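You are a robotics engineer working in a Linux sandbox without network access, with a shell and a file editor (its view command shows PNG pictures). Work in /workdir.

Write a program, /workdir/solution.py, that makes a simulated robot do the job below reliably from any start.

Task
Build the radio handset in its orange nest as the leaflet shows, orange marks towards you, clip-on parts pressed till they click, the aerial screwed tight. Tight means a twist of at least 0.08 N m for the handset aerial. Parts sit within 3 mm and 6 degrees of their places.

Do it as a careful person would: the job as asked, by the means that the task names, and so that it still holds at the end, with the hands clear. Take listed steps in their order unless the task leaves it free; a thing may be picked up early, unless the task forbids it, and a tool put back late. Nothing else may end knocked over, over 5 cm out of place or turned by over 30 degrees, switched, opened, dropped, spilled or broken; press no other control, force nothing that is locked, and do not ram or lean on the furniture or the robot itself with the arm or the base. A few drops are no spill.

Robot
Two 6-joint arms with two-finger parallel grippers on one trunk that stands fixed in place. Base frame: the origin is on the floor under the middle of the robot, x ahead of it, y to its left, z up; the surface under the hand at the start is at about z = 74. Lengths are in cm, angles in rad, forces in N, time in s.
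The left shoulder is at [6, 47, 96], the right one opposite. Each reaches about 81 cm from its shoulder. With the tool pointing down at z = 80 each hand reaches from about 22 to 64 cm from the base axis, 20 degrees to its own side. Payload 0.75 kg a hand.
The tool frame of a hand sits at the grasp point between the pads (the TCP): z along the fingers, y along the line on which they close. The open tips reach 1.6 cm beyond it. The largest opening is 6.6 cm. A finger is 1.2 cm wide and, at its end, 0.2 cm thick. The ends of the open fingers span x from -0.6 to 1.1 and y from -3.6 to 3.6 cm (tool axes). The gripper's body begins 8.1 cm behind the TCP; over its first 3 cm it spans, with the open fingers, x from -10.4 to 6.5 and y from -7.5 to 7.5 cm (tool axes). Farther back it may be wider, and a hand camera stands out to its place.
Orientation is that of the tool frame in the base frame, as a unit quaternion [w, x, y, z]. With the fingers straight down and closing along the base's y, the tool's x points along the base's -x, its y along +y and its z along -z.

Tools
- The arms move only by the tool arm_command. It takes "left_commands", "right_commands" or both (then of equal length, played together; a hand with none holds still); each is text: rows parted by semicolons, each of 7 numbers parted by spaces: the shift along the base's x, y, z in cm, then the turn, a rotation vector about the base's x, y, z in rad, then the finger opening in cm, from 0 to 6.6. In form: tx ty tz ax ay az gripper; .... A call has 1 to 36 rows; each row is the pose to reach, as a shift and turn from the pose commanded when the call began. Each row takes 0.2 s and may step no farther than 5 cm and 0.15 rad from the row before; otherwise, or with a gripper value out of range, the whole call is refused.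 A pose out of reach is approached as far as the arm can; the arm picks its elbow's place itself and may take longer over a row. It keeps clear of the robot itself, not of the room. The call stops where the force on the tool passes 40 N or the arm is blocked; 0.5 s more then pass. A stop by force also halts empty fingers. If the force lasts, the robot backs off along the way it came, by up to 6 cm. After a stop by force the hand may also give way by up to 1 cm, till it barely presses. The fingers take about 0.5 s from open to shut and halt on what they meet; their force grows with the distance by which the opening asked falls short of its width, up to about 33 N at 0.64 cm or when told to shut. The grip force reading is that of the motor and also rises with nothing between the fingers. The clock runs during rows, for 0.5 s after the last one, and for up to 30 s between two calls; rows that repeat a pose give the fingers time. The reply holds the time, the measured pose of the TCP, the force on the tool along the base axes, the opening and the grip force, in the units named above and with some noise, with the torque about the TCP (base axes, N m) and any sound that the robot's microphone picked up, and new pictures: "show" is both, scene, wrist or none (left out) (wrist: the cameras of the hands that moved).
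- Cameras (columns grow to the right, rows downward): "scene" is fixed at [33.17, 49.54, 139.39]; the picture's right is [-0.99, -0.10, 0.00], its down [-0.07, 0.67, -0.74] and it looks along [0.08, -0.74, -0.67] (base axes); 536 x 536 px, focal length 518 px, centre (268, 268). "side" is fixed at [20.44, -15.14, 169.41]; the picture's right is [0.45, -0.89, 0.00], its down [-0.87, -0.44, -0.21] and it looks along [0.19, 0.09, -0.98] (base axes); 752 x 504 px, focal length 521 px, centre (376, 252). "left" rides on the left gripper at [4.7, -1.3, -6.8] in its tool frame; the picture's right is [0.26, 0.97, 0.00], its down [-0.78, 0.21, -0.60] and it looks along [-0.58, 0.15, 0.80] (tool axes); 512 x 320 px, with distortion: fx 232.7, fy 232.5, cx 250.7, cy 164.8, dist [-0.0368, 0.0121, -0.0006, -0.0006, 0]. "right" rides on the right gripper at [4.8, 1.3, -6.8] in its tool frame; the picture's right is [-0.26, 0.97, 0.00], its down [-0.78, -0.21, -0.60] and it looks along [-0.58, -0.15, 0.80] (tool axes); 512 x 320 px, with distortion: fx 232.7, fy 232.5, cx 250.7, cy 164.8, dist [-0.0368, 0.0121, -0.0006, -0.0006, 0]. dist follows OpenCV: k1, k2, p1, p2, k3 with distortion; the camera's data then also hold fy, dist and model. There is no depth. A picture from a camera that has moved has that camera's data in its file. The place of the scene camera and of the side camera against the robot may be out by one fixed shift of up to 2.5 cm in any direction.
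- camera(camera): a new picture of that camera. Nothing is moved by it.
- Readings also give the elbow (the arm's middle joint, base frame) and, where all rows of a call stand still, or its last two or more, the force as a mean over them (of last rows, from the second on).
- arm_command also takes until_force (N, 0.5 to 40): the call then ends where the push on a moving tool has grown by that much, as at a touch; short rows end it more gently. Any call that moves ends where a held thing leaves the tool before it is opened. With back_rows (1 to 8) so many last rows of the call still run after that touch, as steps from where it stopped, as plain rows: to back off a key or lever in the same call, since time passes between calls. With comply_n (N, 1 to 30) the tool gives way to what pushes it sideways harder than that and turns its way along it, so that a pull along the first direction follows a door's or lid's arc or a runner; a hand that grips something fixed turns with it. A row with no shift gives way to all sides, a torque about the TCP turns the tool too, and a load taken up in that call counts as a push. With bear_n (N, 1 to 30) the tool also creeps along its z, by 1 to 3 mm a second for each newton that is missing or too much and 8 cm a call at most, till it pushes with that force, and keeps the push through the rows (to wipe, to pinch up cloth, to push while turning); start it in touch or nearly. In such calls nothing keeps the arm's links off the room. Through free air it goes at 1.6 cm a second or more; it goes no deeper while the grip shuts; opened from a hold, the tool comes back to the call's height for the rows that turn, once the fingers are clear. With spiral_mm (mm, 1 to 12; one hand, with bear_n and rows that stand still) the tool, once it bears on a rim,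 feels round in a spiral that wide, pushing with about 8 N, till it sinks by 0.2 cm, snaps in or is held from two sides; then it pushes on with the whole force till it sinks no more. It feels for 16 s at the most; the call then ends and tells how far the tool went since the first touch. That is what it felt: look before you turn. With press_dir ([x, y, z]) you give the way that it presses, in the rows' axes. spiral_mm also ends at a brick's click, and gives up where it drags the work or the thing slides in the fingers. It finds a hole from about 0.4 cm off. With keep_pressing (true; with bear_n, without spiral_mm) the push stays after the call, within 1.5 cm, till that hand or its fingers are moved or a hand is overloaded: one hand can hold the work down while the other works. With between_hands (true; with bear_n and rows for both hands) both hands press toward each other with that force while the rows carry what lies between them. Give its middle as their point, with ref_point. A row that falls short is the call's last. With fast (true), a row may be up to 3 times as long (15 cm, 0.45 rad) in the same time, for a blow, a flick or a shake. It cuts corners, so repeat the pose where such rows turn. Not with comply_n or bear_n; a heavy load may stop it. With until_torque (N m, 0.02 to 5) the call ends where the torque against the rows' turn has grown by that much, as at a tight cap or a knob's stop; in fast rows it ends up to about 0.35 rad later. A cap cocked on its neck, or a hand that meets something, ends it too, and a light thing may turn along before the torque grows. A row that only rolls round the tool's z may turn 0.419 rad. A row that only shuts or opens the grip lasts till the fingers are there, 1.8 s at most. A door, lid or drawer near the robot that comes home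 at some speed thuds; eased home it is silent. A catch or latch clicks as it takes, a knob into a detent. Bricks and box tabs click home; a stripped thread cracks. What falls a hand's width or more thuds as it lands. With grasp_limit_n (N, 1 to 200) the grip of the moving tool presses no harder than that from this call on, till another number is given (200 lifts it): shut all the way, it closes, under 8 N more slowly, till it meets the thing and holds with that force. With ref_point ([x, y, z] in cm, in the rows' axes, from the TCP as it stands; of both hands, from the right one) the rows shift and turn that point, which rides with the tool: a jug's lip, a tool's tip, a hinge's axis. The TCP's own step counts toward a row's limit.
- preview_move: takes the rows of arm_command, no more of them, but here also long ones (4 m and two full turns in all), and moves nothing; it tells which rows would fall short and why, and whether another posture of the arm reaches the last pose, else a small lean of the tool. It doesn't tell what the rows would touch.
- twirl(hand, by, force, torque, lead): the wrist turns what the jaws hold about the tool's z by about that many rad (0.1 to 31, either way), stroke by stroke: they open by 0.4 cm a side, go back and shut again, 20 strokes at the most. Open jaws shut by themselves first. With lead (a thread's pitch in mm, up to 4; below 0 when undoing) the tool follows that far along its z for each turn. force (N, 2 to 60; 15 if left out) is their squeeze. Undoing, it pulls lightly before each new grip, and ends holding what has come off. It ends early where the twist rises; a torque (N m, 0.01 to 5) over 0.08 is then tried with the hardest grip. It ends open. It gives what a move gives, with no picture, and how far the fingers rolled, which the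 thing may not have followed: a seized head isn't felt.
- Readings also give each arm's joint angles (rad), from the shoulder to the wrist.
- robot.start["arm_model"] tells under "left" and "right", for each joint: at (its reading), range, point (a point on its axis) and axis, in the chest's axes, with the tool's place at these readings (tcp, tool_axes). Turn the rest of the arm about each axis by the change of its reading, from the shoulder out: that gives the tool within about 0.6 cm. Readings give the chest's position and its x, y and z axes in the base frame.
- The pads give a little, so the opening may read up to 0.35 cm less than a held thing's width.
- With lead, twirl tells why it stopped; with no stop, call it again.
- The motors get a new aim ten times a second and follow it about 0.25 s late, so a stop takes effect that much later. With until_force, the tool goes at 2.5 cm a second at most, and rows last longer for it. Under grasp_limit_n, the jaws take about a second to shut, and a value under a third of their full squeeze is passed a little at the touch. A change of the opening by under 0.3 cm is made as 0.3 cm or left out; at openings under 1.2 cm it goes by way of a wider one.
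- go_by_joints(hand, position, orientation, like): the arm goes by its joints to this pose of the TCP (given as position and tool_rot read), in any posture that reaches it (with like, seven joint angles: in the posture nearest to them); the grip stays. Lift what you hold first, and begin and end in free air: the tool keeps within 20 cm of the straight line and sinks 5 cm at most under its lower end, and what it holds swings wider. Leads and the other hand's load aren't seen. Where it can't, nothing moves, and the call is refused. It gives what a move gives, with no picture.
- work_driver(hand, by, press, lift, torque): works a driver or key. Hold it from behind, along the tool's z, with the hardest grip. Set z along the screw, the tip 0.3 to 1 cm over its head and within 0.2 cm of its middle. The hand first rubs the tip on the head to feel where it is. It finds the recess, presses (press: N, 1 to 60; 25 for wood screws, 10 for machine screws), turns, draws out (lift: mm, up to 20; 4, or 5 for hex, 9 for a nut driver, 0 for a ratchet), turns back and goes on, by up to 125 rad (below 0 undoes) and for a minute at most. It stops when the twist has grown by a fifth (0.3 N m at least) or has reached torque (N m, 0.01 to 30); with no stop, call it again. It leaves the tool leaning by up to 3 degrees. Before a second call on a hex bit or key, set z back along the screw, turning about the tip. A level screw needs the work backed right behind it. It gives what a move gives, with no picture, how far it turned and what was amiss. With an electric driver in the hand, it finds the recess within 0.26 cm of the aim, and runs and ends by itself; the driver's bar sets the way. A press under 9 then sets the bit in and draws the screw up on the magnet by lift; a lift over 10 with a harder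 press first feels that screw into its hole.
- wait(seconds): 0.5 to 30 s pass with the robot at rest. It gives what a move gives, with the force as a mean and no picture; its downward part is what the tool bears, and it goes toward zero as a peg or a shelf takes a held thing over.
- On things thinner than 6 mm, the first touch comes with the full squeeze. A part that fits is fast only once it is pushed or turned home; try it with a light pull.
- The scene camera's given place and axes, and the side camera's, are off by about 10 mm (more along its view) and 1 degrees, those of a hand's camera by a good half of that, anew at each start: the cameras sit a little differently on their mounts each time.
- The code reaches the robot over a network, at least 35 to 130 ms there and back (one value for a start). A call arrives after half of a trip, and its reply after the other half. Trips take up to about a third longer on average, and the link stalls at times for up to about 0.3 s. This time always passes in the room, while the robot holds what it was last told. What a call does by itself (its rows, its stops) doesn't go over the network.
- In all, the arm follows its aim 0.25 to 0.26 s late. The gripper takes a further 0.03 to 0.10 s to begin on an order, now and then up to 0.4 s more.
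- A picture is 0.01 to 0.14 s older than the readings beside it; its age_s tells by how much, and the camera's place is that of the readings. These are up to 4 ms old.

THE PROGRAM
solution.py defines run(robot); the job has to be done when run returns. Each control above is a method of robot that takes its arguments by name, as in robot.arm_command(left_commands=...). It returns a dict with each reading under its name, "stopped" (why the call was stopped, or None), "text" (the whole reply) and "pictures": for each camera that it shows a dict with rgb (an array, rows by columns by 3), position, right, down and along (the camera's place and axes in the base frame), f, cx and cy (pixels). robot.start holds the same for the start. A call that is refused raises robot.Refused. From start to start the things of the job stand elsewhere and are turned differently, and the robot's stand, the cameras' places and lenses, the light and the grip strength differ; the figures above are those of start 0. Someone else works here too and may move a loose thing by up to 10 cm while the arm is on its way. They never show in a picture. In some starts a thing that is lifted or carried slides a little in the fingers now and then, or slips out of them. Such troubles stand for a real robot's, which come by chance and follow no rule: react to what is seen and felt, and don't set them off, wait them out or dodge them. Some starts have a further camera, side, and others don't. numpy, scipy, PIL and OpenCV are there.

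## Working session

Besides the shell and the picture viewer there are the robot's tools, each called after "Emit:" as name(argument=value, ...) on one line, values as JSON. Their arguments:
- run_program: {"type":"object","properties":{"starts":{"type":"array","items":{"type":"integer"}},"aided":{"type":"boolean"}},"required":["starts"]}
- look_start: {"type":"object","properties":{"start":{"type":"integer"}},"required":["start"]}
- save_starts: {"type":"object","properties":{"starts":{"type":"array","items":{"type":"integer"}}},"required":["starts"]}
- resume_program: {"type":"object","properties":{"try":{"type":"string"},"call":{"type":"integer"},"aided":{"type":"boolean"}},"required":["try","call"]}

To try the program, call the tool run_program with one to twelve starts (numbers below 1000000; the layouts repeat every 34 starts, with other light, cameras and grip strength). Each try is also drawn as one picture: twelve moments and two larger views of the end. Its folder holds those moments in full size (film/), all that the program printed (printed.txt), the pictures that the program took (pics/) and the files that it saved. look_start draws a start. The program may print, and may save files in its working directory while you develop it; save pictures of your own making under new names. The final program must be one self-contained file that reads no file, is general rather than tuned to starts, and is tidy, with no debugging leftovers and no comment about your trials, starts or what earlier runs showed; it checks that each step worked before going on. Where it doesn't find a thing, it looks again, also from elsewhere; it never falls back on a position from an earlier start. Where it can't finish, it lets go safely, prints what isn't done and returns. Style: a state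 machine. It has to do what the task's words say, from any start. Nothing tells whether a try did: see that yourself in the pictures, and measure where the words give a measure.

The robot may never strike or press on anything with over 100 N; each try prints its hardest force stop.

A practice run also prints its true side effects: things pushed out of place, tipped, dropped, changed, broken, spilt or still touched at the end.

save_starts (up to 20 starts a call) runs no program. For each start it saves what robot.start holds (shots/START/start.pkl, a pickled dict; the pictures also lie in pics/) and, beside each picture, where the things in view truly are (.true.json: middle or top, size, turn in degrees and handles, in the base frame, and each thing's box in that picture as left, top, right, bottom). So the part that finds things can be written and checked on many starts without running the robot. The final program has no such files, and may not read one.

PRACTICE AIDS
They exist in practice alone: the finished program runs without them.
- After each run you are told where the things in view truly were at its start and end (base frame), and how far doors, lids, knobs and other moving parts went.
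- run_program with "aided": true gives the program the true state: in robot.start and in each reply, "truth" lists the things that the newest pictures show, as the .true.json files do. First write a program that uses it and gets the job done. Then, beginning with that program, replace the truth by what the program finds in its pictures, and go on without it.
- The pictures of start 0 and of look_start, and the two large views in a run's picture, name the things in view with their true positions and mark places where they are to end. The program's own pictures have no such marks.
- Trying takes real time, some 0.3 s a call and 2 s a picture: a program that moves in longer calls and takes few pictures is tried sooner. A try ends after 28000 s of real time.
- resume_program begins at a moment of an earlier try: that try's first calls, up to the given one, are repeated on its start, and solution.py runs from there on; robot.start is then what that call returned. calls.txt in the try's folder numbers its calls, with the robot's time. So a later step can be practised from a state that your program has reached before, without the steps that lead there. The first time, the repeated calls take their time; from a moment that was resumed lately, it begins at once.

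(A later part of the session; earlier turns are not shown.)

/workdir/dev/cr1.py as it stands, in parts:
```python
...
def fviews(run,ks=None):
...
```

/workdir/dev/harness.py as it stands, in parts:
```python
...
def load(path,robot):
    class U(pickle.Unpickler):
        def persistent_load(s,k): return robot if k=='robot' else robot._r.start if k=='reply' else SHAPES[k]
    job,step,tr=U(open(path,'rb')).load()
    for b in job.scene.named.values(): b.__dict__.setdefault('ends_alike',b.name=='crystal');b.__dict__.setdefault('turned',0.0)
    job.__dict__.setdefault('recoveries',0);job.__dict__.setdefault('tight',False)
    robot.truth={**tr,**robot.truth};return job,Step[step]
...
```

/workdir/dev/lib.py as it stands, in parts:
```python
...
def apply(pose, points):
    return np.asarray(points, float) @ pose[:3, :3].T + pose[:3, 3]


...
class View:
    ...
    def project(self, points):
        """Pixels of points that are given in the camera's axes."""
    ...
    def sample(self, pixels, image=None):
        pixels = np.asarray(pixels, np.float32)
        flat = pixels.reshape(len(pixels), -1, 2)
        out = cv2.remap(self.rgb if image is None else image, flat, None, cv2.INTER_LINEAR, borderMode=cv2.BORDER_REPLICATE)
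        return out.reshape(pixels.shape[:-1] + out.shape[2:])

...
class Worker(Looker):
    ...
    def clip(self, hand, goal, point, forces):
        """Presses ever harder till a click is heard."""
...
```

Emit:
run_program(starts=[37,44,57,13], aided=true)

```text
start 37: the program ran to its end; ended at 1115 s after 326 calls; force stops 0; side effects: none; picture: runs/038_start37/film.png
truly, at the start (base frame, cm): handset case middle [39.7, 2.6, 74.8], turned 30.0 degrees; nine-volt battery middle [42.4, 14.7, 74.8], turned -24.0 degrees; circuit board middle [56.5, 25.3, 74.8], turned 177.0 degrees; radio crystal middle [39.9, -12.0, 74.4], turned 89.0 degrees; green power button middle [44.5, 32.0, 74.6], turned 8.0 degrees; blue stick unit middle [46.0, -6.8, 75.3], turned 28.0 degrees; yellow stick unit middle [44.6, -12.9, 75.3], turned -149.0 degrees; handset cover middle [63.8, 1.1, 76.0], turned -79.0 degrees; handset aerial middle [55.8, -12.3, 78.5], turned -81.0 degrees; red lamp lens middle [49.3, 19.3, 74.7], turned -117.0 degrees; blue thumb cap middle [34.9, -11.9, 74.7], turned -19.0 degrees; yellow thumb cap middle [44.3, -18.9, 74.7], turned -111.0 degrees
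truly, at the end (base frame, cm): handset case middle [51.7, 7.0, 75.4], turned -90.0 degrees; nine-volt battery middle [51.7, 7.3, 75.8], turned 90.0 degrees; circuit board middle [51.7, 7.0, 76.6], turned -90.0 degrees; radio crystal middle [52.8, 7.0, 77.7], turned 90.0 degrees; green power button middle [50.4, 5.9, 78.3], turned -162.0 degrees; blue stick unit middle [51.7, 11.2, 78.6], turned 90.0 degrees; yellow stick unit middle [51.7, 2.8, 78.6], turned 180.0 degrees; handset cover middle [51.7, 7.0, 77.8], turned -90.0 degrees; handset aerial middle [53.2, 7.0, 83.5], turned -97.0 degrees; red lamp lens middle [50.3, 8.3, 79.7], turned -132.0 degrees; blue thumb cap middle [51.7, 11.2, 80.3], turned -3.0 degrees; yellow thumb cap middle [51.7, 2.8, 80.3], turned 10.0 degrees; new white gear middle [45.2, 45.5, 75.1], turned -90.0 degrees; green cell middle [48.5, -56.2, 76.1], turned -50.0 degrees; green cell middle [54.7, -56.2, 76.1], turned 30.0 degrees; gearbox case middle [52.2, 62.0, 77.6], turned -90.0 degrees
Setback in PICK: the crystal is not where it was
Setback in PICK: the crystal is not where it was
Setback in PICK: the crystal is not where it was
Setback in PICK: the crystal is not where it was
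The handset is built.

start 44: the program ran to its end; ended at 2101 s after 807 calls; force stops 0; side effects: none; picture: runs/038_start44/film.png
truly, at the start (base frame, cm): handset case middle [59.8, 24.8, 74.8], turned 105.0 degrees; nine-volt battery middle [64.0, -3.5, 74.8], turned 112.0 degrees; circuit board middle [40.8, 23.0, 74.8], turned -6.0 degrees; radio crystal middle [38.0, -21.7, 74.4], turned 50.0 degrees; green power button middle [62.8, 3.9, 74.6], turned -30.0 degrees; blue stick unit middle [41.4, -28.0, 75.3], turned 125.0 degrees; yellow stick unit middle [45.5, -20.6, 75.3], turned -93.0 degrees; handset cover middle [55.1, -21.5, 76.0], turned 85.0 degrees; handset aerial middle [61.2, -13.9, 78.5], turned -92.0 degrees; red lamp lens middle [36.8, 6.0, 74.7], turned -150.0 degrees; blue thumb cap middle [59.2, -2.7, 74.7], turned -156.0 degrees; yellow thumb cap middle [41.5, -10.4, 74.7], turned 7.0 degrees; new white gear middle [45.2, 35.5, 75.1], turned -90.0 degrees
truly, at the end (base frame, cm): handset case middle [51.7, -3.1, 75.4], turned -90.0 degrees; nine-volt battery middle [51.6, -3.2, 75.8], turned -90.0 degrees; circuit board middle [51.7, -3.1, 76.6], turned -90.0 degrees; radio crystal middle [52.8, -3.1, 77.7], turned 90.0 degrees; green power button middle [38.9, 0.1, 75.2], turned 176.0 degrees; blue stick unit middle [41.4, -28.0, 75.3], turned 125.0 degrees; yellow stick unit middle [45.5, -20.6, 75.3], turned -93.0 degrees; handset cover middle [50.9, -23.3, 76.0], turned 84.0 degrees; handset aerial middle [36.7, -15.4, 78.5], turned 147.0 degrees; red lamp lens middle [36.8, 6.0, 74.7], turned -150.0 degrees; blue thumb cap middle [42.2, -4.0, 74.7], turned 176.0 degrees; yellow thumb cap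 middle [41.5, -10.4, 74.7], turned 7.0 degrees; new white gear middle [45.2, 35.5, 75.1], turned -90.0 degrees; red thumb nut middle [52.2, 52.0, 80.3], turned -90.0 degrees; clear bridge middle [52.2, 52.0, 79.1], turned -90.0 degrees; green gear middle [52.2, 45.9, 76.2], turned -90.0 degrees
Setback in INSERT: the button does not go in
Setback in INSERT: the button does not go in
Setback in INSERT: the button does not go in
Setback in INSERT: the button does not go in
Setback in INSERT: the button does not go in
Setback in INSERT: the button does not go in
Setback in INSERT: the button does not go in
Setback in INSERT: the button does not go in
Setback in INSERT: the button does not go in
Setback in INSERT: the button does not go in
Setback in INSERT: the button does not go in
Not fitted: button, blue stick, yellow stick, cover, aerial, lens, blue cap, yellow cap.

start 57: the program ran to its end; ended at 1097 s after 333 calls; force stops 1, the hardest at 40 N; side effects: none; picture: runs/038_start57/film.png
truly, at the start (base frame, cm): handset case middle [40.2, 27.9, 74.8], turned -171.0 degrees; nine-volt battery middle [53.7, -21.8, 74.8], turned 100.0 degrees; circuit board middle [58.0, 25.2, 74.8], turned -100.0 degrees; radio crystal middle [37.5, -13.9, 74.4], turned -149.0 degrees; green power button middle [42.8, 2.5, 74.6], turned 173.0 degrees; blue stick unit middle [43.5, -9.3, 75.3], turned -108.0 degrees; yellow stick unit middle [36.4, -23.1, 75.3], turned -90.0 degrees; handset cover middle [62.0, -1.1, 76.0], turned -91.0 degrees; handset aerial middle [49.2, -13.7, 78.5], turned -91.0 degrees; red lamp lens middle [38.8, 0.2, 74.7], turned -63.0 degrees; blue thumb cap middle [61.8, 10.6, 74.7], turned 62.0 degrees; yellow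 thumb cap middle [46.2, 10.1, 74.7], turned -90.0 degrees
truly, at the end (base frame, cm): handset case middle [51.6, 2.1, 75.4], turned -90.0 degrees; nine-volt battery middle [51.7, 2.0, 75.8], turned -90.0 degrees; circuit board middle [51.6, 2.1, 76.6], turned -90.0 degrees; green power button middle [50.3, 1.0, 78.3], turned 93.0 degrees; blue stick unit middle [51.6, 6.3, 78.6], turned 90.0 degrees; yellow stick unit middle [51.6, -2.1, 78.6], turned 180.0 degrees; handset cover middle [51.6, 2.1, 77.8], turned -90.0 degrees; handset aerial middle [53.1, 2.1, 83.5], turned -113.0 degrees; red lamp lens middle [50.2, 3.4, 79.7], turned -47.0 degrees; blue thumb cap middle [51.6, 6.3, 80.3], turned 47.0 degrees; yellow thumb cap middle [51.6, -2.1, 80.3], turned -131.0 degrees; new white gear middle [45.2, 40.5, 75.1], turned -90.0 degrees; red thumb nut middle [52.2, 57.0, 80.3], turned -90.0 degrees; clear bridge middle [52.2, 57.0, 79.1], turned -90.0 degrees; orange gear middle [52.2, 54.2, 75.9], turned -90.0 degrees; blue gear middle [52.2, 57.0, 76.8], turned -90.0 degrees
Setback in PICK: the right arm was stopped: stopped in row 1 (right hand): the force on the tool passed its limit at 40 N (the readings are from after the stop); the commanded pose is now the measured one
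The handset is built.

start 13: the program ran to its end; ended at 1073 s after 309 calls; force stops 0; side effects: none; picture: runs/038_start13/film.png
truly, at the start (base frame, cm): handset case middle [27.0, 13.2, 74.8], turned -82.0 degrees; nine-volt battery middle [38.4, -31.9, 74.8], turned 44.0 degrees; circuit board middle [40.7, 15.8, 74.8], turned 177.0 degrees; radio crystal middle [49.8, -27.6, 74.4], turned 80.0 degrees; green power button middle [25.1, -1.0, 74.6], turned 159.0 degrees; blue stick unit middle [54.9, -18.0, 75.3], turned 4.0 degrees; yellow stick unit middle [32.8, -12.0, 75.3], turned 107.0 degrees; handset cover middle [34.1, -22.6, 76.0], turned -164.0 degrees; handset aerial middle [49.8, -22.9, 78.5], turned -53.0 degrees; red lamp lens middle [30.2, 0.4, 74.7], turned 38.0 degrees; blue thumb cap middle [23.8, -21.2, 74.7], turned 166.0 degrees; yellow thumb cap middle [31.3, -30.4, 74.7], turned -65.0 degrees; new white gear middle [35.2, 30.5, 75.1], turned -90.0 degrees; handset leaflet middle [72.6, -3.8, 87.3], turned -100.0 degrees; green gear middle [42.2, 40.9, 76.2], turned -90.0 degrees; orange gear middle [42.2, 44.2, 75.9], turned -90.0 degrees
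truly, at the end (base frame, cm): handset case middle [41.6, -8.1, 75.4], turned -90.0 degrees; nine-volt battery middle [41.6, -8.3, 75.8], turned -90.0 degrees; circuit board middle [41.6, -8.1, 76.6], turned -90.0 degrees; green power button middle [40.3, -9.2, 78.3], turned 122.0 degrees; blue stick unit middle [41.6, -3.9, 78.6], turned -180.0 degrees; yellow stick unit middle [41.7, -12.3, 78.6], turned -180.0 degrees; handset cover middle [41.6, -8.1, 77.8], turned -90.0 degrees; handset aerial middle [43.1, -8.1, 83.5], turned 85.0 degrees; red lamp lens middle [40.2, -6.8, 79.7], turned -20.0 degrees; blue thumb cap middle [41.6, -3.9, 80.3], turned -47.0 degrees; yellow thumb cap middle [41.7, -12.3, 80.3], turned 175.0 degrees; red thumb nut middle [42.2, 47.0, 80.3], turned -90.0 degrees; clear bridge middle [42.2, 47.0, 79.1], turned -90.0 degrees; blue gear middle [42.2, 47.0, 76.8], turned -90.0 degrees; green gear middle [42.2, 40.9, 76.2], turned -90.0 degrees; orange gear middle [42.2, 44.2, 75.9], turned -90.0 degrees
Setback in PICK: the blue stick is not where it was
The handset is built.
```

```bash
cd /workdir; grep -m14 -E 'find|vs truth' runs/038_start37/notes.txt | cut -c1-400; dev/nt.sh 038_start37 'vs truth' 62 | cut -c1-330
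```

```text
   find cover 0.83 0.37 [64.   0.4 76.3]
   find case 0.6 0.26 [39.7  2.2 74.9]
   find board 0.55 0.34 [56.8 25.  74.9]
   find battery 0.77 0.03 [42.4 14.2 74.6]
   find blue stick 0.58 0.36 [46.2 -7.5 75.3]
   find yellow stick 0.68 0.51 [ 44.5 -13.2  75.2]
   find aerial 0.86 0.69 [ 55.7 -13.1  78.4]
   find blue cap 0.91 0.38 [ 34.9 -12.2  74.8]
   find yellow cap 0.81 0.29 [ 44.2 -19.3  74.7]
   find button 0.7 0.07 [44.9 31.5 74.6]
   find lens 0.83 0.32 [49.7 18.8 74.8]
   find crystal 0.57 0.58 [ 40.  -12.4  74.6]
   vs truth case [ 0.  -0.4  0.2] battery [ 0.  -0.5  0.3] board [ 0.3 -0.3  0.3] crystal [ 0.1 -0.4  0.3] button [ 0.4 -0.5  0.3] blue stick [ 0.2 -0.7  0.3] yellow stick [-0.1 -0.3  0.3] cover [ 0.2 -0.7  0.3] aerial [-0.1 -0.8  0.2] lens [ 0.4 -0.5  0.3] blue cap [-0.  -0.3  0.3] yellow cap [-0.1 -0.4  0.3]
 |vs truth case [0 -.4 .2] battery [0 -.5 .3] board [.3 -.3 .3] crystal [.1 -.4 .3] button [.4 -.5 .3] blue stick [.2 -.7 .3] yellow stick [-.1 -.3 .3] 
LOCATE case c21 t91: |v022=.78 |inspect case .78 .68 .33 [0 .01 0 -.01 .12 -.08]
PLAN case c22 t124: |plan cover [('left', 19.2, -53), ('left', 1.0, 15)]
LOCATE cover c22 t124: |v023=.74 |inspect cover .74 .85 .41 [.05 -.01 -.01 .12 .28 -.27]
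PLAN case c23 t140: |plan cover [('left', 19.1, -53), ('left', 1.0, 22)]
PICK cover c23 t140: |v024=.86 |miss [.04 .06 .05] |width .42 of .3999999999999999 miss [.12 .08 .15] 33.1 |v028=.32
LAY cover c28 t156: |v029=.29 |miss [-.2 -.05 -.15] |v033=.25
PLAN case c33 t168: |plan case [('left', 1.5, 15)]
PICK case c33 t168: |v034=.75 |miss [-.01 -.07 .03] |width 5.71 of 5.8 miss [-.14 .15 -.03] 32.9 |v039=.76
INSERT case c39 t188: |vantage [0 -3. .2] |v041=.76 |v042=.71
 peck [0 0] [.26 -.15 .51] [.28 -.13 .38] [6.8 -6.6 8.8] 5.71
 peck [0 0] [-.13 .16 .34] [-.07 .09 .19] [-1.7 -1.1 4.9] 5.71
RELEASE case c46 t213: |v049=.74 |seated off [-.01 0 0 -.06 -.04 .02]
VERIFY case c49 t217:
 >> The case is fitted. |truth [51.7, 7.1, 75.4] -90.0 0
LOCATE battery c49 t217: |v050=.76 |inspect battery .76 .81 .05 [.01 0 -3.14 -.22 -.01 .01] |v050=-
PLAN battery c50 t222: |plan battery [('left', 1.2, 15)]
PICK battery c50 t222: |v051=.82 |miss [.03 .11 -.1] |width 2.5 of 2.6 miss [.01 .11 -.14] 32.9 |v055=.74
INSERT battery c55 t238: |vantage [0 0 .1] |v056=.75
 peck [0 0] [.01 .05 .03] [0 .08 0] [8. -6.7 9.6] 2.5
RELEASE battery c58 t250: |v061=.83 [0 .03 -.01 -.13 .01 -.01] |seated off [0 .03 -.01 -.13 .01 -.01]
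VERIFY battery c61 t253:
 >> The battery is fitted. |truth [51.7, 7.4, 75.8] 90.0 0
LOCATE board c61 t253: |v062=.81 |inspect board .81 .75 .56 [.02 0 0 .01 -.03 -.04]
PLAN board c62 t258: |plan board [('left', 3.7, 8)]
PICK board c62 t258: |v063=.77 |miss [.05 -.03 .02] |width 4.47 of 4.6 miss [.23 -.22 .48] 33.0 |v069=.69 [0 0 0 -.17 -.01 .39]
INSERT board c69 t276: |vantage [-6. 0 0] |v070=.74 |v071=.73
 peck [0 0] [.05 .05 .45] [.01 .07 .39] [-9.1 5.8 7.7] 4.47
 peck [0 -.02] [-.05 .01 .2] [-.03 .01 .16] [-6.6 4.9 6.9] 4.47 |press 16 [-.05 .03 .12] [8.4 -7. 14.1] |HEARD snap |press 22 [-.03 .01 .03] [8.8 -6.9 20.8] True
RELEASE board c77 t300: |v080=.65 |seated off [0 0 0 .03 -.01 .05]
VERIFY board c80 t303:
 >> The board is fitted. |truth [51.6, 7.0, 76.6] -90.0 0
LOCATE crystal c80 t303: |v081=.75 [0 -.01 0 -.01 -.01 .17] |inspect crystal .75 .73 .73 [-.01 3.13 -.02 0 -.34 1.46] |v083=.80 |inspect crystal .8 .67 .67 [.01 -1.61 .01 .8 -.16 .98]
PLAN crystal c83 t323: |plan crystal [('right', 1.3, 8), ('left', 7.4, 45)]
PICK crystal c83 t323: |v084=.65 |miss [-.09 .09 -.01] |width 1.18 of 1.3 miss [0 .07 -.1] 32.7 |v088=-
LAY crystal c88 t344: |v089=- |miss [-.07 .17 -.04] |v093=.73
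PLAN crystal c93 t353: |plan crystal [('left', 7.4, 45)]
PICK crystal c93 t353: |v095=.59 [0 -.01 0 -.12 -.06 .23] |miss [-.1 -.01 0] |width 1.18 of 1.3 miss [-.04 0 .02] 32.6 |v100=-
INSERT crystal c100 t375: |vantage [0 0 .2] |v101=-
 peck [0 0] [.07 .06 .36] [.08 .11 .14] [3.6 -3.3 7.3] 1.18 |press 16 [.08 .09 .11] [2.1 -.3 16.7] |press 22 [.09 .09 .03] [5. -5.7 20.5] |press 28 [.06 .12 -.08] [6.9 -8.1 27.3] |press 33 [.06 .12 -.09] [3.1 -3.1 33.3]
TURN_OVER crystal c107 t394: |v108=- |v109=- |miss [-.02 .1 -.06] |v113=.73 [0 -.05 0 .05 -.01 -.05]
PLAN crystal c113 t412: |plan crystal [('left', 9.4, -60)]
PICK crystal c113 t412: |v114=.32
 >> Setback in PICK: the crystal is not where it was
RECOVER crystal c114 t419:
LOCATE crystal c114 t419: |v115=.37 |inspect crystal .37 .72 .72 [-.01 -1.51 .01 .41 .14 .89] |v116=.61 |inspect crystal .61 .66 .66 [-.01 -1.52 .01 .6 -.07 .74]
LOCATE lens c116 t430: |v117=.93 |inspect lens .93 .88 .88 [0 0 0 .02 .03 -.02]
PLAN crystal c117 t437: |plan crystal [('left', 9.3, -60)]
PICK crystal c117 t437: |v118=.32
 >> Setback in PICK: the crystal is not where it was
RECOVER crystal c118 t442:
LOCATE crystal c118 t442: |v119=.36 |inspect crystal .36 .74 .74 [-.01 -1.5 .01 .53 .06 .82] |v120=.60 |inspect crystal .6 .7 .7 [-.01 -1.51 .01 .59 .01 .78]
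PLAN crystal c120 t453: |plan crystal [('left', 9.2, -60)]
PICK crystal c120 t453: |v121=.32
 >> Setback in PICK: the crystal is not where it was
RECOVER crystal c121 t461:
LOCATE crystal c121 t461: |v122=.30 |inspect crystal .3 .77 .77 [-.01 1.64 -.01 -.82 -.02 .87] |v123=.59 |inspect crystal .59 .7 .7 [-.01 -1.5 .01 .61 -.1 .78]
PLAN crystal c123 t471: |plan crystal [('left', 9.2, -60)]
PICK crystal c123 t471: |v124=.31
 >> Setback in PICK: the crystal is not where it was
RECOVER crystal c124 t479:
LOCATE crystal c124 t479: |v125=.33 |inspect crystal .33 .74 .74 [-.01 -1.48 .01 .57 .01 .77] |v126=.58 |inspect crystal .58 .69 .69 [-.01 -1.49 0 .59 -.04 .78] |v126=-
```

```bash
cd /workdir; cat dev/zoomp.py dev/ck.py; cat dev/cr1.py | head -20; cd dev; python3 zoomp.py battery 038_start37:50,51,55,61 038_start57:50 2>&1 | tail -3
```

```text
# zoomp.py part  run:call run:call ...   crops round a part
from show import *
a=sys.argv[1:];name=a[0];ims=[];labs=[];ov='ov' in a
for x in a[1:]:
    if ':' not in x: continue
    run,ks=x.split(':')
    for k in ks.split(','):
        d,v=loadv(run,int(k));P=d['post'].get(name)
        if P is None: continue
        px=v.project(apply(P,SH[name].hull));c=px.mean(0);r=max(np.ptp(px,axis=0).max()*.85,20)
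        M=np.array([[150/r,0,150-c[0]*150/r],[0,150/r,150-c[1]*150/r]])
        im=cv2.warpAffine(np.clip(v.rgb*200,0,255).astype(np.uint8),M,(300,300),flags=cv2.INTER_CUBIC)
        if ov:
            e=visible_edges(v,SH[name],P)
            for p in e.pixels@M[:,:2].T+M[:,2]: cv2.circle(im,tuple(int(q) for q in p),1,(255,0,255),-1)
        t=v.project(apply(P,[[*SH[name].centre[:2],SH[name].hull[:,2].max()+.25]]))@M[:,:2].T+M[:,2];cv2.circle(im,tuple(int(q) for q in t[0]),3,(255,0,0),-1)
        ims.append(im);labs.append(run[-2:]+':'+k)
mont(ims,'/workdir/tmp/a.png',min(5,len(ims)),labels=labs)
from harness import *
class FR:
    Refused=ValueError
    def __init__(s,run): s.start=pickle.load(open(f'/workdir/runs/{run}/start.pkl','rb'))
def ck(run,call):
    r=Tap(FR(run));return load(f'/workdir/runs/{run}/ck_{call}.pkl',r)[0]
lib.note=print
from ck import *
import glob,json
from PIL import Image
class FV(View):
    def sees(s,b): return inverse(s.pose)@b.pose
def fviews(run,ks=None):
    J=[(f,json.load(open(f))['position']) for f in glob.glob(f'/workdir/runs/{run}/pics/*t.json')];out=[]
    for f in sorted(glob.glob(f'/workdir/runs/{run}/v*.pkl')):
        k=int(f[-7:-4])
        if ks is not None and k not in ks: continue
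        d=pickle.load(open(f,'rb'));g=min(J,key=lambda j:np.abs(np.subtract(j[1],d['meta']['position'])).sum())[0][:-4]+'png'
        v=FV({**d['meta'],'rgb':np.array(Image.open(g).convert('RGB'))});block_fingers(v,d['mount'],d['width']);v.pose=d['cam'];v.hand=object();v.k=k;v.d=d;out.append(v)
    return out
    d=pickle.load(open(f'/workdir/runs/{run}/v{k:03d}.pkl','rb'))
                  ~~~~^^^^^^^^^^^^^^^^^^^^^^^^^^^^^^^^^^^^^^^^^^
FileNotFoundError: [Errno 2] No such file or directory: '/workdir/runs/038_start57/v050.pkl'
```

```bash
cd /workdir; cat src/30_vision.py
```

```text
# ---------------------------------------------------------------- matching shapes to pictures

# What rises across an outline towards the inside of a thing of each paint, as weights of red, green and blue.
RISES = np.array([(0, 0, 0), (-.33, -.33, -.33), (.33, .33, .33), (1, -.2, -.8), (.55, .45, -1), (-.8, 1, -.2),
                  (-.65, -.35, 1), (1, -.6, -.4), (-.8, .1, 1)], np.float32)
# The middle and half width of the hues from orange to red, in degrees.
HUES = ((21, 11), (47, 12), (140, 35), (220, 25), (354, 13))
FARTHEST = 40


class View:
    """One picture, white-balanced, with its lens."""

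    def __init__(self, picture):
        rgb = np.asarray(picture['rgb'], np.float32)
        coarse = cv2.resize(rgb, None, fx=0.125, fy=0.125, interpolation=cv2.INTER_AREA).reshape(-1, 3)
        grey = coarse[np.ptp(coarse, axis=1) < 0.3 * coarse.max(axis=1)]
        grey = grey if len(grey) > 50 else coarse
        bright = grey[grey.sum(axis=1) >= np.percentile(grey.sum(axis=1), 70)]
        self.rgb = rgb / np.maximum(np.median(bright, axis=0), 1).astype(np.float32)
        self.size = np.array(rgb.shape[1::-1])
        self.focal = np.array([picture['f'], picture.get('fy', picture['f'])], float)
        self.middle = np.array([picture['cx'], picture['cy']], float) - PIXEL_ORIGIN
        self.lens = np.array(picture.get('dist', np.zeros(5)), float)
        self.told = frame(squared_up(np.array([picture[k] for k in ('right', 'down', 'along')], float).T),
                          picture['position'])
        self.blocked = np.zeros(rgb.shape[:2], np.uint8)

    def project(self, points):
        """Pixels of points that are given in the camera's axes."""
        flat = points[..., :2] / np.maximum(points[..., 2:], 0.3)
        x, y = flat[..., 0], flat[..., 1]
        k1, k2, p1, p2 = self.lens[:4]
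        r2 = np.minimum(x * x + y * y, 3.0)
        scale = 1 + r2 * (k1 + r2 * k2)
        bent = np.stack([x * scale + 2 * p1 * x * y + p2 * (r2 + 2 * x * x),
                         y * scale + 2 * p2 * x * y + p1 * (r2 + 2 * y * y)], -1)
        return bent * self.focal + self.middle

    def rays(self, pixels):
        matrix = np.array([[self.focal[0], 0, self.middle[0]], [0, self.focal[1], self.middle[1]], [0, 0, 1]])
        flat = cv2.undistortPoints(np.asarray(pixels, float).reshape(-1, 1, 2), matrix, self.lens).reshape(-1, 2)
        return np.c_[flat, np.ones(len(flat))]

    def on_level(self, pixels, z):
        """Where the rays through these pixels meet the level z."""
        rays = self.rays(pixels) @ self.pose[:3, :3].T
        return self.pose[:3, 3] + rays * ((z - self.pose[2, 3]) / np.minimum(rays[:, 2:], -1e-3))

    def shows(self, pixels, border=3):
        inside = ((pixels >= border) & (pixels <= self.size - 1 - border)).all(axis=-1)
        spots = np.clip(np.round(pixels), 0, self.size - 1).astype(int)
        return inside & (self.blocked[spots[..., 1], spots[..., 0]] == 0)

    def sample(self, pixels, image=None):
        pixels = np.asarray(pixels, np.float32)
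        flat = pixels.reshape(len(pixels), -1, 2)
        out = cv2.remap(self.rgb if image is None else image, flat, None, cv2.INTER_LINEAR, borderMode=cv2.BORDER_REPLICATE)
        return out.reshape(pixels.shape[:-1] + out.shape[2:])

    @cached_property
    def paints(self):
        """For each pixel and paint, how well the one suits the other (0 to 1)."""
        soft = cv2.GaussianBlur(self.rgb, (0, 0), 0.8)
        hue, value = cv2.cvtColor(soft, cv2.COLOR_RGB2HSV)[..., 0], soft.max(axis=2)
        vivid = np.clip((np.ptp(soft, axis=2) / (value + 0.1) - 0.17) / 0.18, 0, 1)
        greys = [np.clip(level / 0.2, 0, 1) * (1 - vivid) for level in (0.62 - value, value - 0.42)]
        tints = [np.clip(1.5 - np.abs((hue - middle + 180) % 360 - 180) / width, 0, 1) * vivid for middle, width in HUES]
        return np.stack([1 - vivid, *greys, *tints], -1)

    @cached_property
    def slopes(self):
        """The gradient against the local brightness, with a border: its products xx, xy, yy, and what it is for each paint."""
        soft = cv2.GaussianBlur(self.rgb, (0, 0), 1.2)
        level = cv2.GaussianBlur(self.rgb.max(axis=2), (0, 0), 3)[..., None] + 0.15
        dx, dy = (cv2.copyMakeBorder(cv2.Sobel(soft, cv2.CV_32F, *d, scale=0.125) / level, *[FARTHEST] * 4, cv2.BORDER_CONSTANT)
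                  for d in ((1, 0), (0, 1)))
        third = np.full(3, 1 / 3, np.float32)
        return ((dx * dx) @ third, (dx * dy) @ third, (dy * dy) @ third), (dx @ RISES.T, dy @ RISES.T)

    @cached_property
    def hidden(self):
        return np.pad(self.blocked > 0, FARTHEST, constant_values=True)


@dataclass
class Edges:
    """The edge points of a shape that a view should show."""
    index: np.ndarray
    points: np.ndarray
    pixels: np.ndarray
    normals: np.ndarray
    paints: np.ndarray
    weights: np.ndarray


@dataclass
class Match:
    """A shape's pose in the camera's axes, the share and number of edge points that agree, and their information."""
    pose: np.ndarray
    share: float = 0.0
    count: float = 0.0
    information: np.ndarray = field(default_factory=lambda: np.zeros((6, 6)))


def visible_edges(view, shape, pose, screens=(), most=700):
    """screens are other (shape, pose) that may stand in front."""
    table, eye = shape.table, inverse(pose)[:3, 3]
    sight = unit(eye - table[:, :3])
    one, other = (sight * table[:, 6:9]).sum(axis=1), (sight * table[:, 9:12]).sum(axis=1)
    crease = table[:, 12]
    outline = ((one > 0) != (other > 0)) & (crease >= 0)
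    keep = outline | ((crease > 0) & (one > 0.05) & (other > 0.05)) | ((crease < 0) & (one > -crease))
    keep &= np.abs((sight * table[:, 3:6]).sum(axis=1)) < 0.95
    seen = apply(pose, table[:, :3])
    index = np.flatnonzero(keep & (seen[:, 2] > 2) & view.shows(view.project(seen)))
    index = index[::1 + len(index) // (3 * most)]
    index = index[~shape.hides(eye, table[index, :3] + 0.02 * sight[index])]
    for screen, place in screens:
        back = inverse(place)
        index = index[~screen.hides(back[:3, 3], apply(back, seen[index]), grow=0.1)]
    index = index[::1 + len(index) // most]
    rows, seen = table[index], seen[index]
    pixels = view.project(seen)
    along = view.project(seen + 0.01 * rows[:, 3:6] @ pose[:3, :3].T) - pixels
    normals = unit(along[:, ::-1] * [1, -1])
    outward = np.where(crease[index, None] < 0, rows[:, 9:12], rows[:, 6:9] + rows[:, 9:12])
    normals *= np.sign(((view.project(seen + 0.01 * outward @ pose[:3, :3].T) - pixels) * normals).sum(axis=1, keepdims=True))
    bounding = outline[index] | (crease[index] < 0)
    return Edges(index, rows[:, :3], pixels, normals, rows[:, 13].astype(int) * bounding,
                 np.where(bounding, 1.0, 0.5 * crease[index]))


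def edge_strength(plain, rise, paints):
    """How well a gradient along the outward normal, of this size and this rise of the paint, suits an edge."""
    return np.where(paints[:, None] > 0, np.maximum(0.3 * plain - rise, 0), plain)


def edge_offsets(view, edges, reach):
    """How far along its normal each edge truly lies, and how clear it is (0 to 1)."""
    step = 0.5 if reach < 4 else 1.0
    across = np.arange(-np.ceil(reach / step) * step - 1.5, np.ceil(reach / step) * step + 1.51, step)
    normals = edges.normals[:, None, None]
    spots = (edges.pixels[:, None, None] + across[None, :, None, None] * normals
             + np.array([-1.5, -0.5, 0.5, 1.5])[None, None, :, None] * normals[..., ::-1] * [1, -1])
    colours = view.sample(spots).mean(axis=2)
    span = int(round(2 / step))
    level = colours.max(axis=2).mean(axis=1)[:, None, None] + 0.15
    slope = (colours[:, span:] - colours[:, :-span]) / level
    strength = edge_strength(np.linalg.norm(slope, axis=2) / np.sqrt(3), (slope @ RISES[edges.paints, :, None])[..., 0], edges.paints)
    before, here, after = strength[:, :-2], strength[:, 1:-1], strength[:, 2:]
    places = across[span // 2 + 1:-span // 2 - 1]
    peaks = np.where((here >= before) & (here > after), here, 0)
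    best = (np.sqrt(peaks) * np.exp(-0.5 * (places / reach) ** 2)).argmax(axis=1)
    pick = np.arange(len(best)), best
    bend = np.minimum(before[pick] - 2 * here[pick] + after[pick], -1e-6)
    offsets = places[best] + step * np.clip(0.5 * (before[pick] - after[pick]) / bend, -0.5, 0.5)
    clear = np.clip((peaks[pick] - 0.025) / 0.07, 0, 1)
    return offsets, clear * view.shows(edges.pixels + offsets[:, None] * edges.normals, 2)


def edge_jacobian(view, edges, pose):
    """How each edge moves along its normal as the pose is nudged."""
    seen = apply(pose, edges.points)
    scaled = edges.normals * view.focal / seen[:, 2:]
    pull = np.c_[scaled, -(scaled * seen[:, :2]).sum(axis=1) / seen[:, 2]] @ pose[:3, :3]
    return np.c_[np.cross(edges.points, pull), pull]


def firmness(pose, axes, turns, shifts, about=(0, 0, 0)):
    """Information that holds a pose within these spreads, along axes (given like the pose), about a point of its own."""
    own = pose[:3, :3].T @ axes
    mix = np.zeros((6, 6))
    mix[:3, :3] = mix[3:, 3:] = own.T
    mix[3:, :3] = own.T @ np.cross(np.eye(3), np.asarray(about, float)).T
    return mix.T @ np.diag(1 / np.square(np.r_[np.broadcast_to(turns, 3), np.broadcast_to(shifts, 3)])) @ mix


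def refine(view, shape, pose, prior, firm, screens=(), reaches=(6, 4, 2.5, 1.5, 1.5)):
    """Moves the pose till the shape's edges lie on the picture's, held towards the prior by firm."""
    match = Match(pose)
    for reach in reaches:
        edges = visible_edges(view, shape, pose, screens)
        if len(edges.index) < 8:
            return Match(pose)
        offsets, clear = edge_offsets(view, edges, reach)
        jacobian = edge_jacobian(view, edges, pose)
        pulled, step = gap(pose, prior), np.zeros(6)
        spread = 0.5 + 0.2 * reach
        for width in (1.5 * reach, reach, max(0.6 * reach, 1.0)):
            left = offsets - jacobian @ step
            weights = clear * edges.weights / (1 + (2 * left / width) ** 2) ** 2 / spread ** 2
            information = jacobian.T @ (jacobian * weights[:, None])
            step = np.linalg.solve(information + firm, jacobian.T @ (weights * offsets) + firm @ pulled)
        pose = nudge(pose, step)
        agree = (edges.weights * clear * np.exp(-0.5 * ((offsets - jacobian @ step) / 0.7) ** 2)).sum()
        match = Match(pose, agree / edges.weights.sum(), agree, information)
    return match


def slide_search(view, shape, pose, radius, screens=()):
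    """The best fit among sideways shifts by up to radius pixels, as (score, pose)."""
    edges = visible_edges(view, shape, pose, screens, most=130)
    if len(edges.index) < 8:
        return 0.0, pose
    radius = int(min(radius, FARTHEST))
    step = 2 if radius < 20 else 3
    span = np.arange(-(radius // step) * step, radius + 1, step)
    moves = np.stack(np.meshgrid(span, span), -1).reshape(-1, 2)
    strides = [1, view.hidden.shape[1]]
    cells = ((np.round(edges.pixels).astype(int) + FARTHEST) @ strides)[:, None] + moves @ strides
    (xx, xy, yy), (dx, dy) = view.slopes
    x, y = edges.normals.T.astype(np.float32)[..., None]
    plain = np.sqrt(np.abs(x * x * xx.take(cells) + 2 * x * y * xy.take(cells) + y * y * yy.take(cells)))
    painted = cells * len(RISES) + edges.paints[:, None]
    strength = np.tanh(edge_strength(plain, x * dx.take(painted) + y * dy.take(painted), edges.paints) / 0.05)
    scores = edges.weights @ np.where(view.hidden.take(cells), 0.2, strength) / edges.weights.sum()
    best = (scores - 0.04 * (moves ** 2).sum(axis=1) / radius ** 2).argmax()
    middle = apply(pose, edges.points).mean(axis=0)
    ray = view.rays(view.project(middle) + moves[best])[0]
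    return scores[best], shift(*(ray * middle[2] - middle)) @ pose


def paint_agreement(view, shape, pose, screens=()):
    """How well the shape's paints are seen where they should be (0 to 1); None where none is in view."""
    dots, eye = np.array(shape.dots).reshape(-1, 7), inverse(pose)[:3, 3]
    sight, seen = unit(eye - dots[:, :3]), apply(pose, dots[:, :3])
    shown = ((sight * dots[:, 3:6]).sum(axis=1) > 0.2) & view.shows(view.project(seen))
    shown &= ~shape.hides(eye, dots[:, :3] + 0.05 * dots[:, 3:6])
    for screen, place in screens:
        back = inverse(place)
        shown &= ~screen.hides(back[:3, 3], apply(back, seen))
    if not shown.any():
        return None
    columns, rows = np.round(view.project(seen[shown])).astype(int).T
    paints = dots[shown, 6].astype(int)
    suits = view.paints[rows, columns, paints]
    return np.mean([suits[paints == paint].mean() for paint in np.unique(paints)])
```

```bash
cd /workdir/dev; grep -h -E -B1 'inspect battery' ../runs/03[28]_start*/notes.txt | grep -E 'inspect' | cut -c1-100; for s in 44 57 13; do grep -A3 '== LOCATE battery' ../runs/038_start$s/notes.txt | grep -o 'v[0-9][0-9][0-9]' | head -2|xargs; done; python3 zoomp.py battery 038_start37:50,51,55,56,61 2>&1 | tail -3
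```

```text
   inspect battery 0.84 0.89 0.06 [ 0.02 -0.01  0.05  0.09  0.03  0.1 ]
   inspect battery 0.8 0.81 0.04 [ 0.02  0.01  0.   -0.07 -0.12  0.01]
   inspect battery 0.87 0.85 0.07 [-0.02 -0.01  0.01 -0.08 -0.17 -0.05]
   inspect battery 0.77 0.8 0.03 [ 0.02  0.01  0.   -0.    0.06 -0.15]
   inspect battery 0.84 0.82 0.05 [ 0.01  0.01 -0.   -0.02  0.01  0.02]
   inspect battery 0.72 0.79 0.04 [ 0.01  0.01 -0.    0.02  0.04 -0.16]
   inspect battery 0.79 0.8 0.21 [ 0.01  0.02  0.    0.    0.05 -0.12]
   inspect battery 0.7 0.81 0.0 [-0.05 -0.    0.02 -0.03 -0.01 -0.23]
   inspect battery 0.77 0.82 0.02 [-0.04 -0.    0.01 -0.14  0.12 -0.13]
   inspect battery 0.88 0.85 0.08 [ 0.02  0.01  0.01 -0.14  0.17 -0.09]
   inspect battery 0.81 0.81 0.22 [ 0.   -0.03 -0.    0.1  -0.05  0.11]
   inspect battery 0.79 0.73 0.08 [ 0.11  0.03  0.01 -0.39  0.38 -0.27]
   inspect battery 0.76 0.81 0.05 [ 0.01 -0.   -3.14 -0.22 -0.01  0.01]
   inspect battery 0.86 0.86 0.02 [ 0.01 -0.02  0.   -0.09  0.11  0.03]
   inspect battery 0.8 0.83 0.02 [ 0.01 -0.02  0.    0.09  0.05  0.23]
   inspect battery 0.86 0.83 0.02 [ 0.01 -0.02  0.   -0.04  0.13  0.15]
   inspect battery 0.89 0.91 0.1 [0.02 0.   0.02 0.12 0.11 0.04]
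v035
v034
v034
```

View /workdir/tmp/a.png

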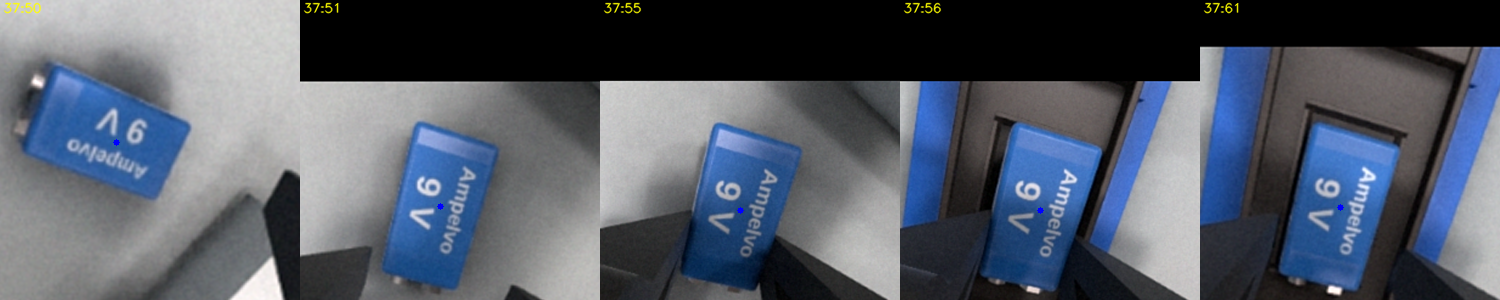

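```bash
cd /workdir/dev; export OPENBLAS_NUM_THREADS=1; cat > bat.py <<'P'
from cr1 import *
import os
def batviews(run,most=99):
    ks=[int(f[-7:-4]) for f in sorted(glob.glob(f'/workdir/runs/{run}/v*.pkl')) if (d:=pickle.load(open(f,'rb')))['merits'].get('battery',0)>.55 and int(f[-7:-4])<140]
    return fviews(run,set(ks[:most]))
S=SHAPES['battery']
if __name__=='__main__':
    xs,ys=np.meshgrid(np.arange(-2.8,2.8,.02),np.arange(1.5,-1.5,-.02));G=np.stack([xs,ys,0*xs+1.68],-1);ims=[]
    for run in ('038_start44','038_start57','038_start13','032_start0','032_start1','032_start7'):
        vs=[v for v in batviews(run) if np.linalg.norm(v.d['post']['battery'][:3,3])<17][:3]
        for v in vs: ims.append(v.sample(v.project(apply(v.d['post']['battery'],G))))
    m=np.mean(ims,0);ims=(ims+[m]*4)[:20-20%4];ims[-1]=m
    while len(ims)%4: ims.append(m)
    im=np.vstack([np.hstack(ims[k:k+4]) for k in range(0,len(ims),4)])
    cv2.imwrite('/workdir/tmp/a.png',np.clip(im[...,::-1]*230,0,255).astype(np.uint8))
    b=cv2.resize(m[...,2]/m[...,0],None,fx=.1,fy=.1,interpolation=cv2.INTER_AREA);print(xs[0,5::10].round(1))
    for y,r in zip(ys[5::10,0],b): print('%4.1f'%y,' '.join('%2d'%(x*100) for x in r[2:-3]))
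P
python3 bat.py
```

```text
[-2.7 -2.5 -2.3 -2.1 -1.9 -1.7 -1.5 -1.3 -1.1 -0.9 -0.7 -0.5 -0.3 -0.1  0.1  0.3  0.5  0.7  0.9  1.1  1.3  1.5  1.7  1.9  2.1  2.3  2.5  2.7]
 1.4 93 85 82 81 81 79 78 77 74 73 73 73 73 73 73 74 75 77 78 79 81 85 92
 1.2 63 44 42 42 40 39 38 38 37 35 36 36 37 38 38 37 38 39 41 41 41 47 78
 1.0 48 38 37 31 30 30 29 29 29 29 29 29 29 30 29 29 29 30 35 37 39 39 65
 0.8 47 37 36 29 36 43 32 33 33 32 31 32 39 39 30 31 31 29 34 36 38 40 71
 0.6 46 37 35 31 56 70 60 69 66 65 65 67 65 64 59 63 59 33 34 35 38 42 75
 0.4 45 36 35 33 56 58 59 58 59 70 61 61 56 53 60 55 57 32 34 36 40 43 70
 0.2 44 36 34 30 30 30 31 31 32 43 31 30 29 28 29 29 30 28 35 38 40 42 64
-0.0 43 35 34 29 28 29 29 30 31 28 28 29 27 28 27 27 28 30 38 39 40 42 63
-0.2 43 35 33 29 28 28 31 61 68 40 32 59 35 56 37 28 30 32 38 39 41 42 64
-0.4 43 35 33 29 28 28 36 74 68 58 30 64 54 69 35 31 31 32 39 40 41 43 68
-0.6 43 34 32 29 28 28 31 60 74 57 28 48 77 60 32 31 31 32 39 40 42 43 68
-0.8 43 34 32 29 28 28 30 56 65 38 28 37 66 42 31 31 31 32 39 41 42 43 67
-1.0 44 34 33 29 28 28 29 31 31 31 32 32 34 32 31 31 31 33 39 41 42 42 67
-1.2 61 43 41 40 40 40 40 41 42 43 43 43 44 43 44 44 45 45 47 47 48 53 80
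-1.4 87 84 83 82 82 83 86 87 85 84 84 85 85 85 85 85 87 88 89 89 90 93 97
```

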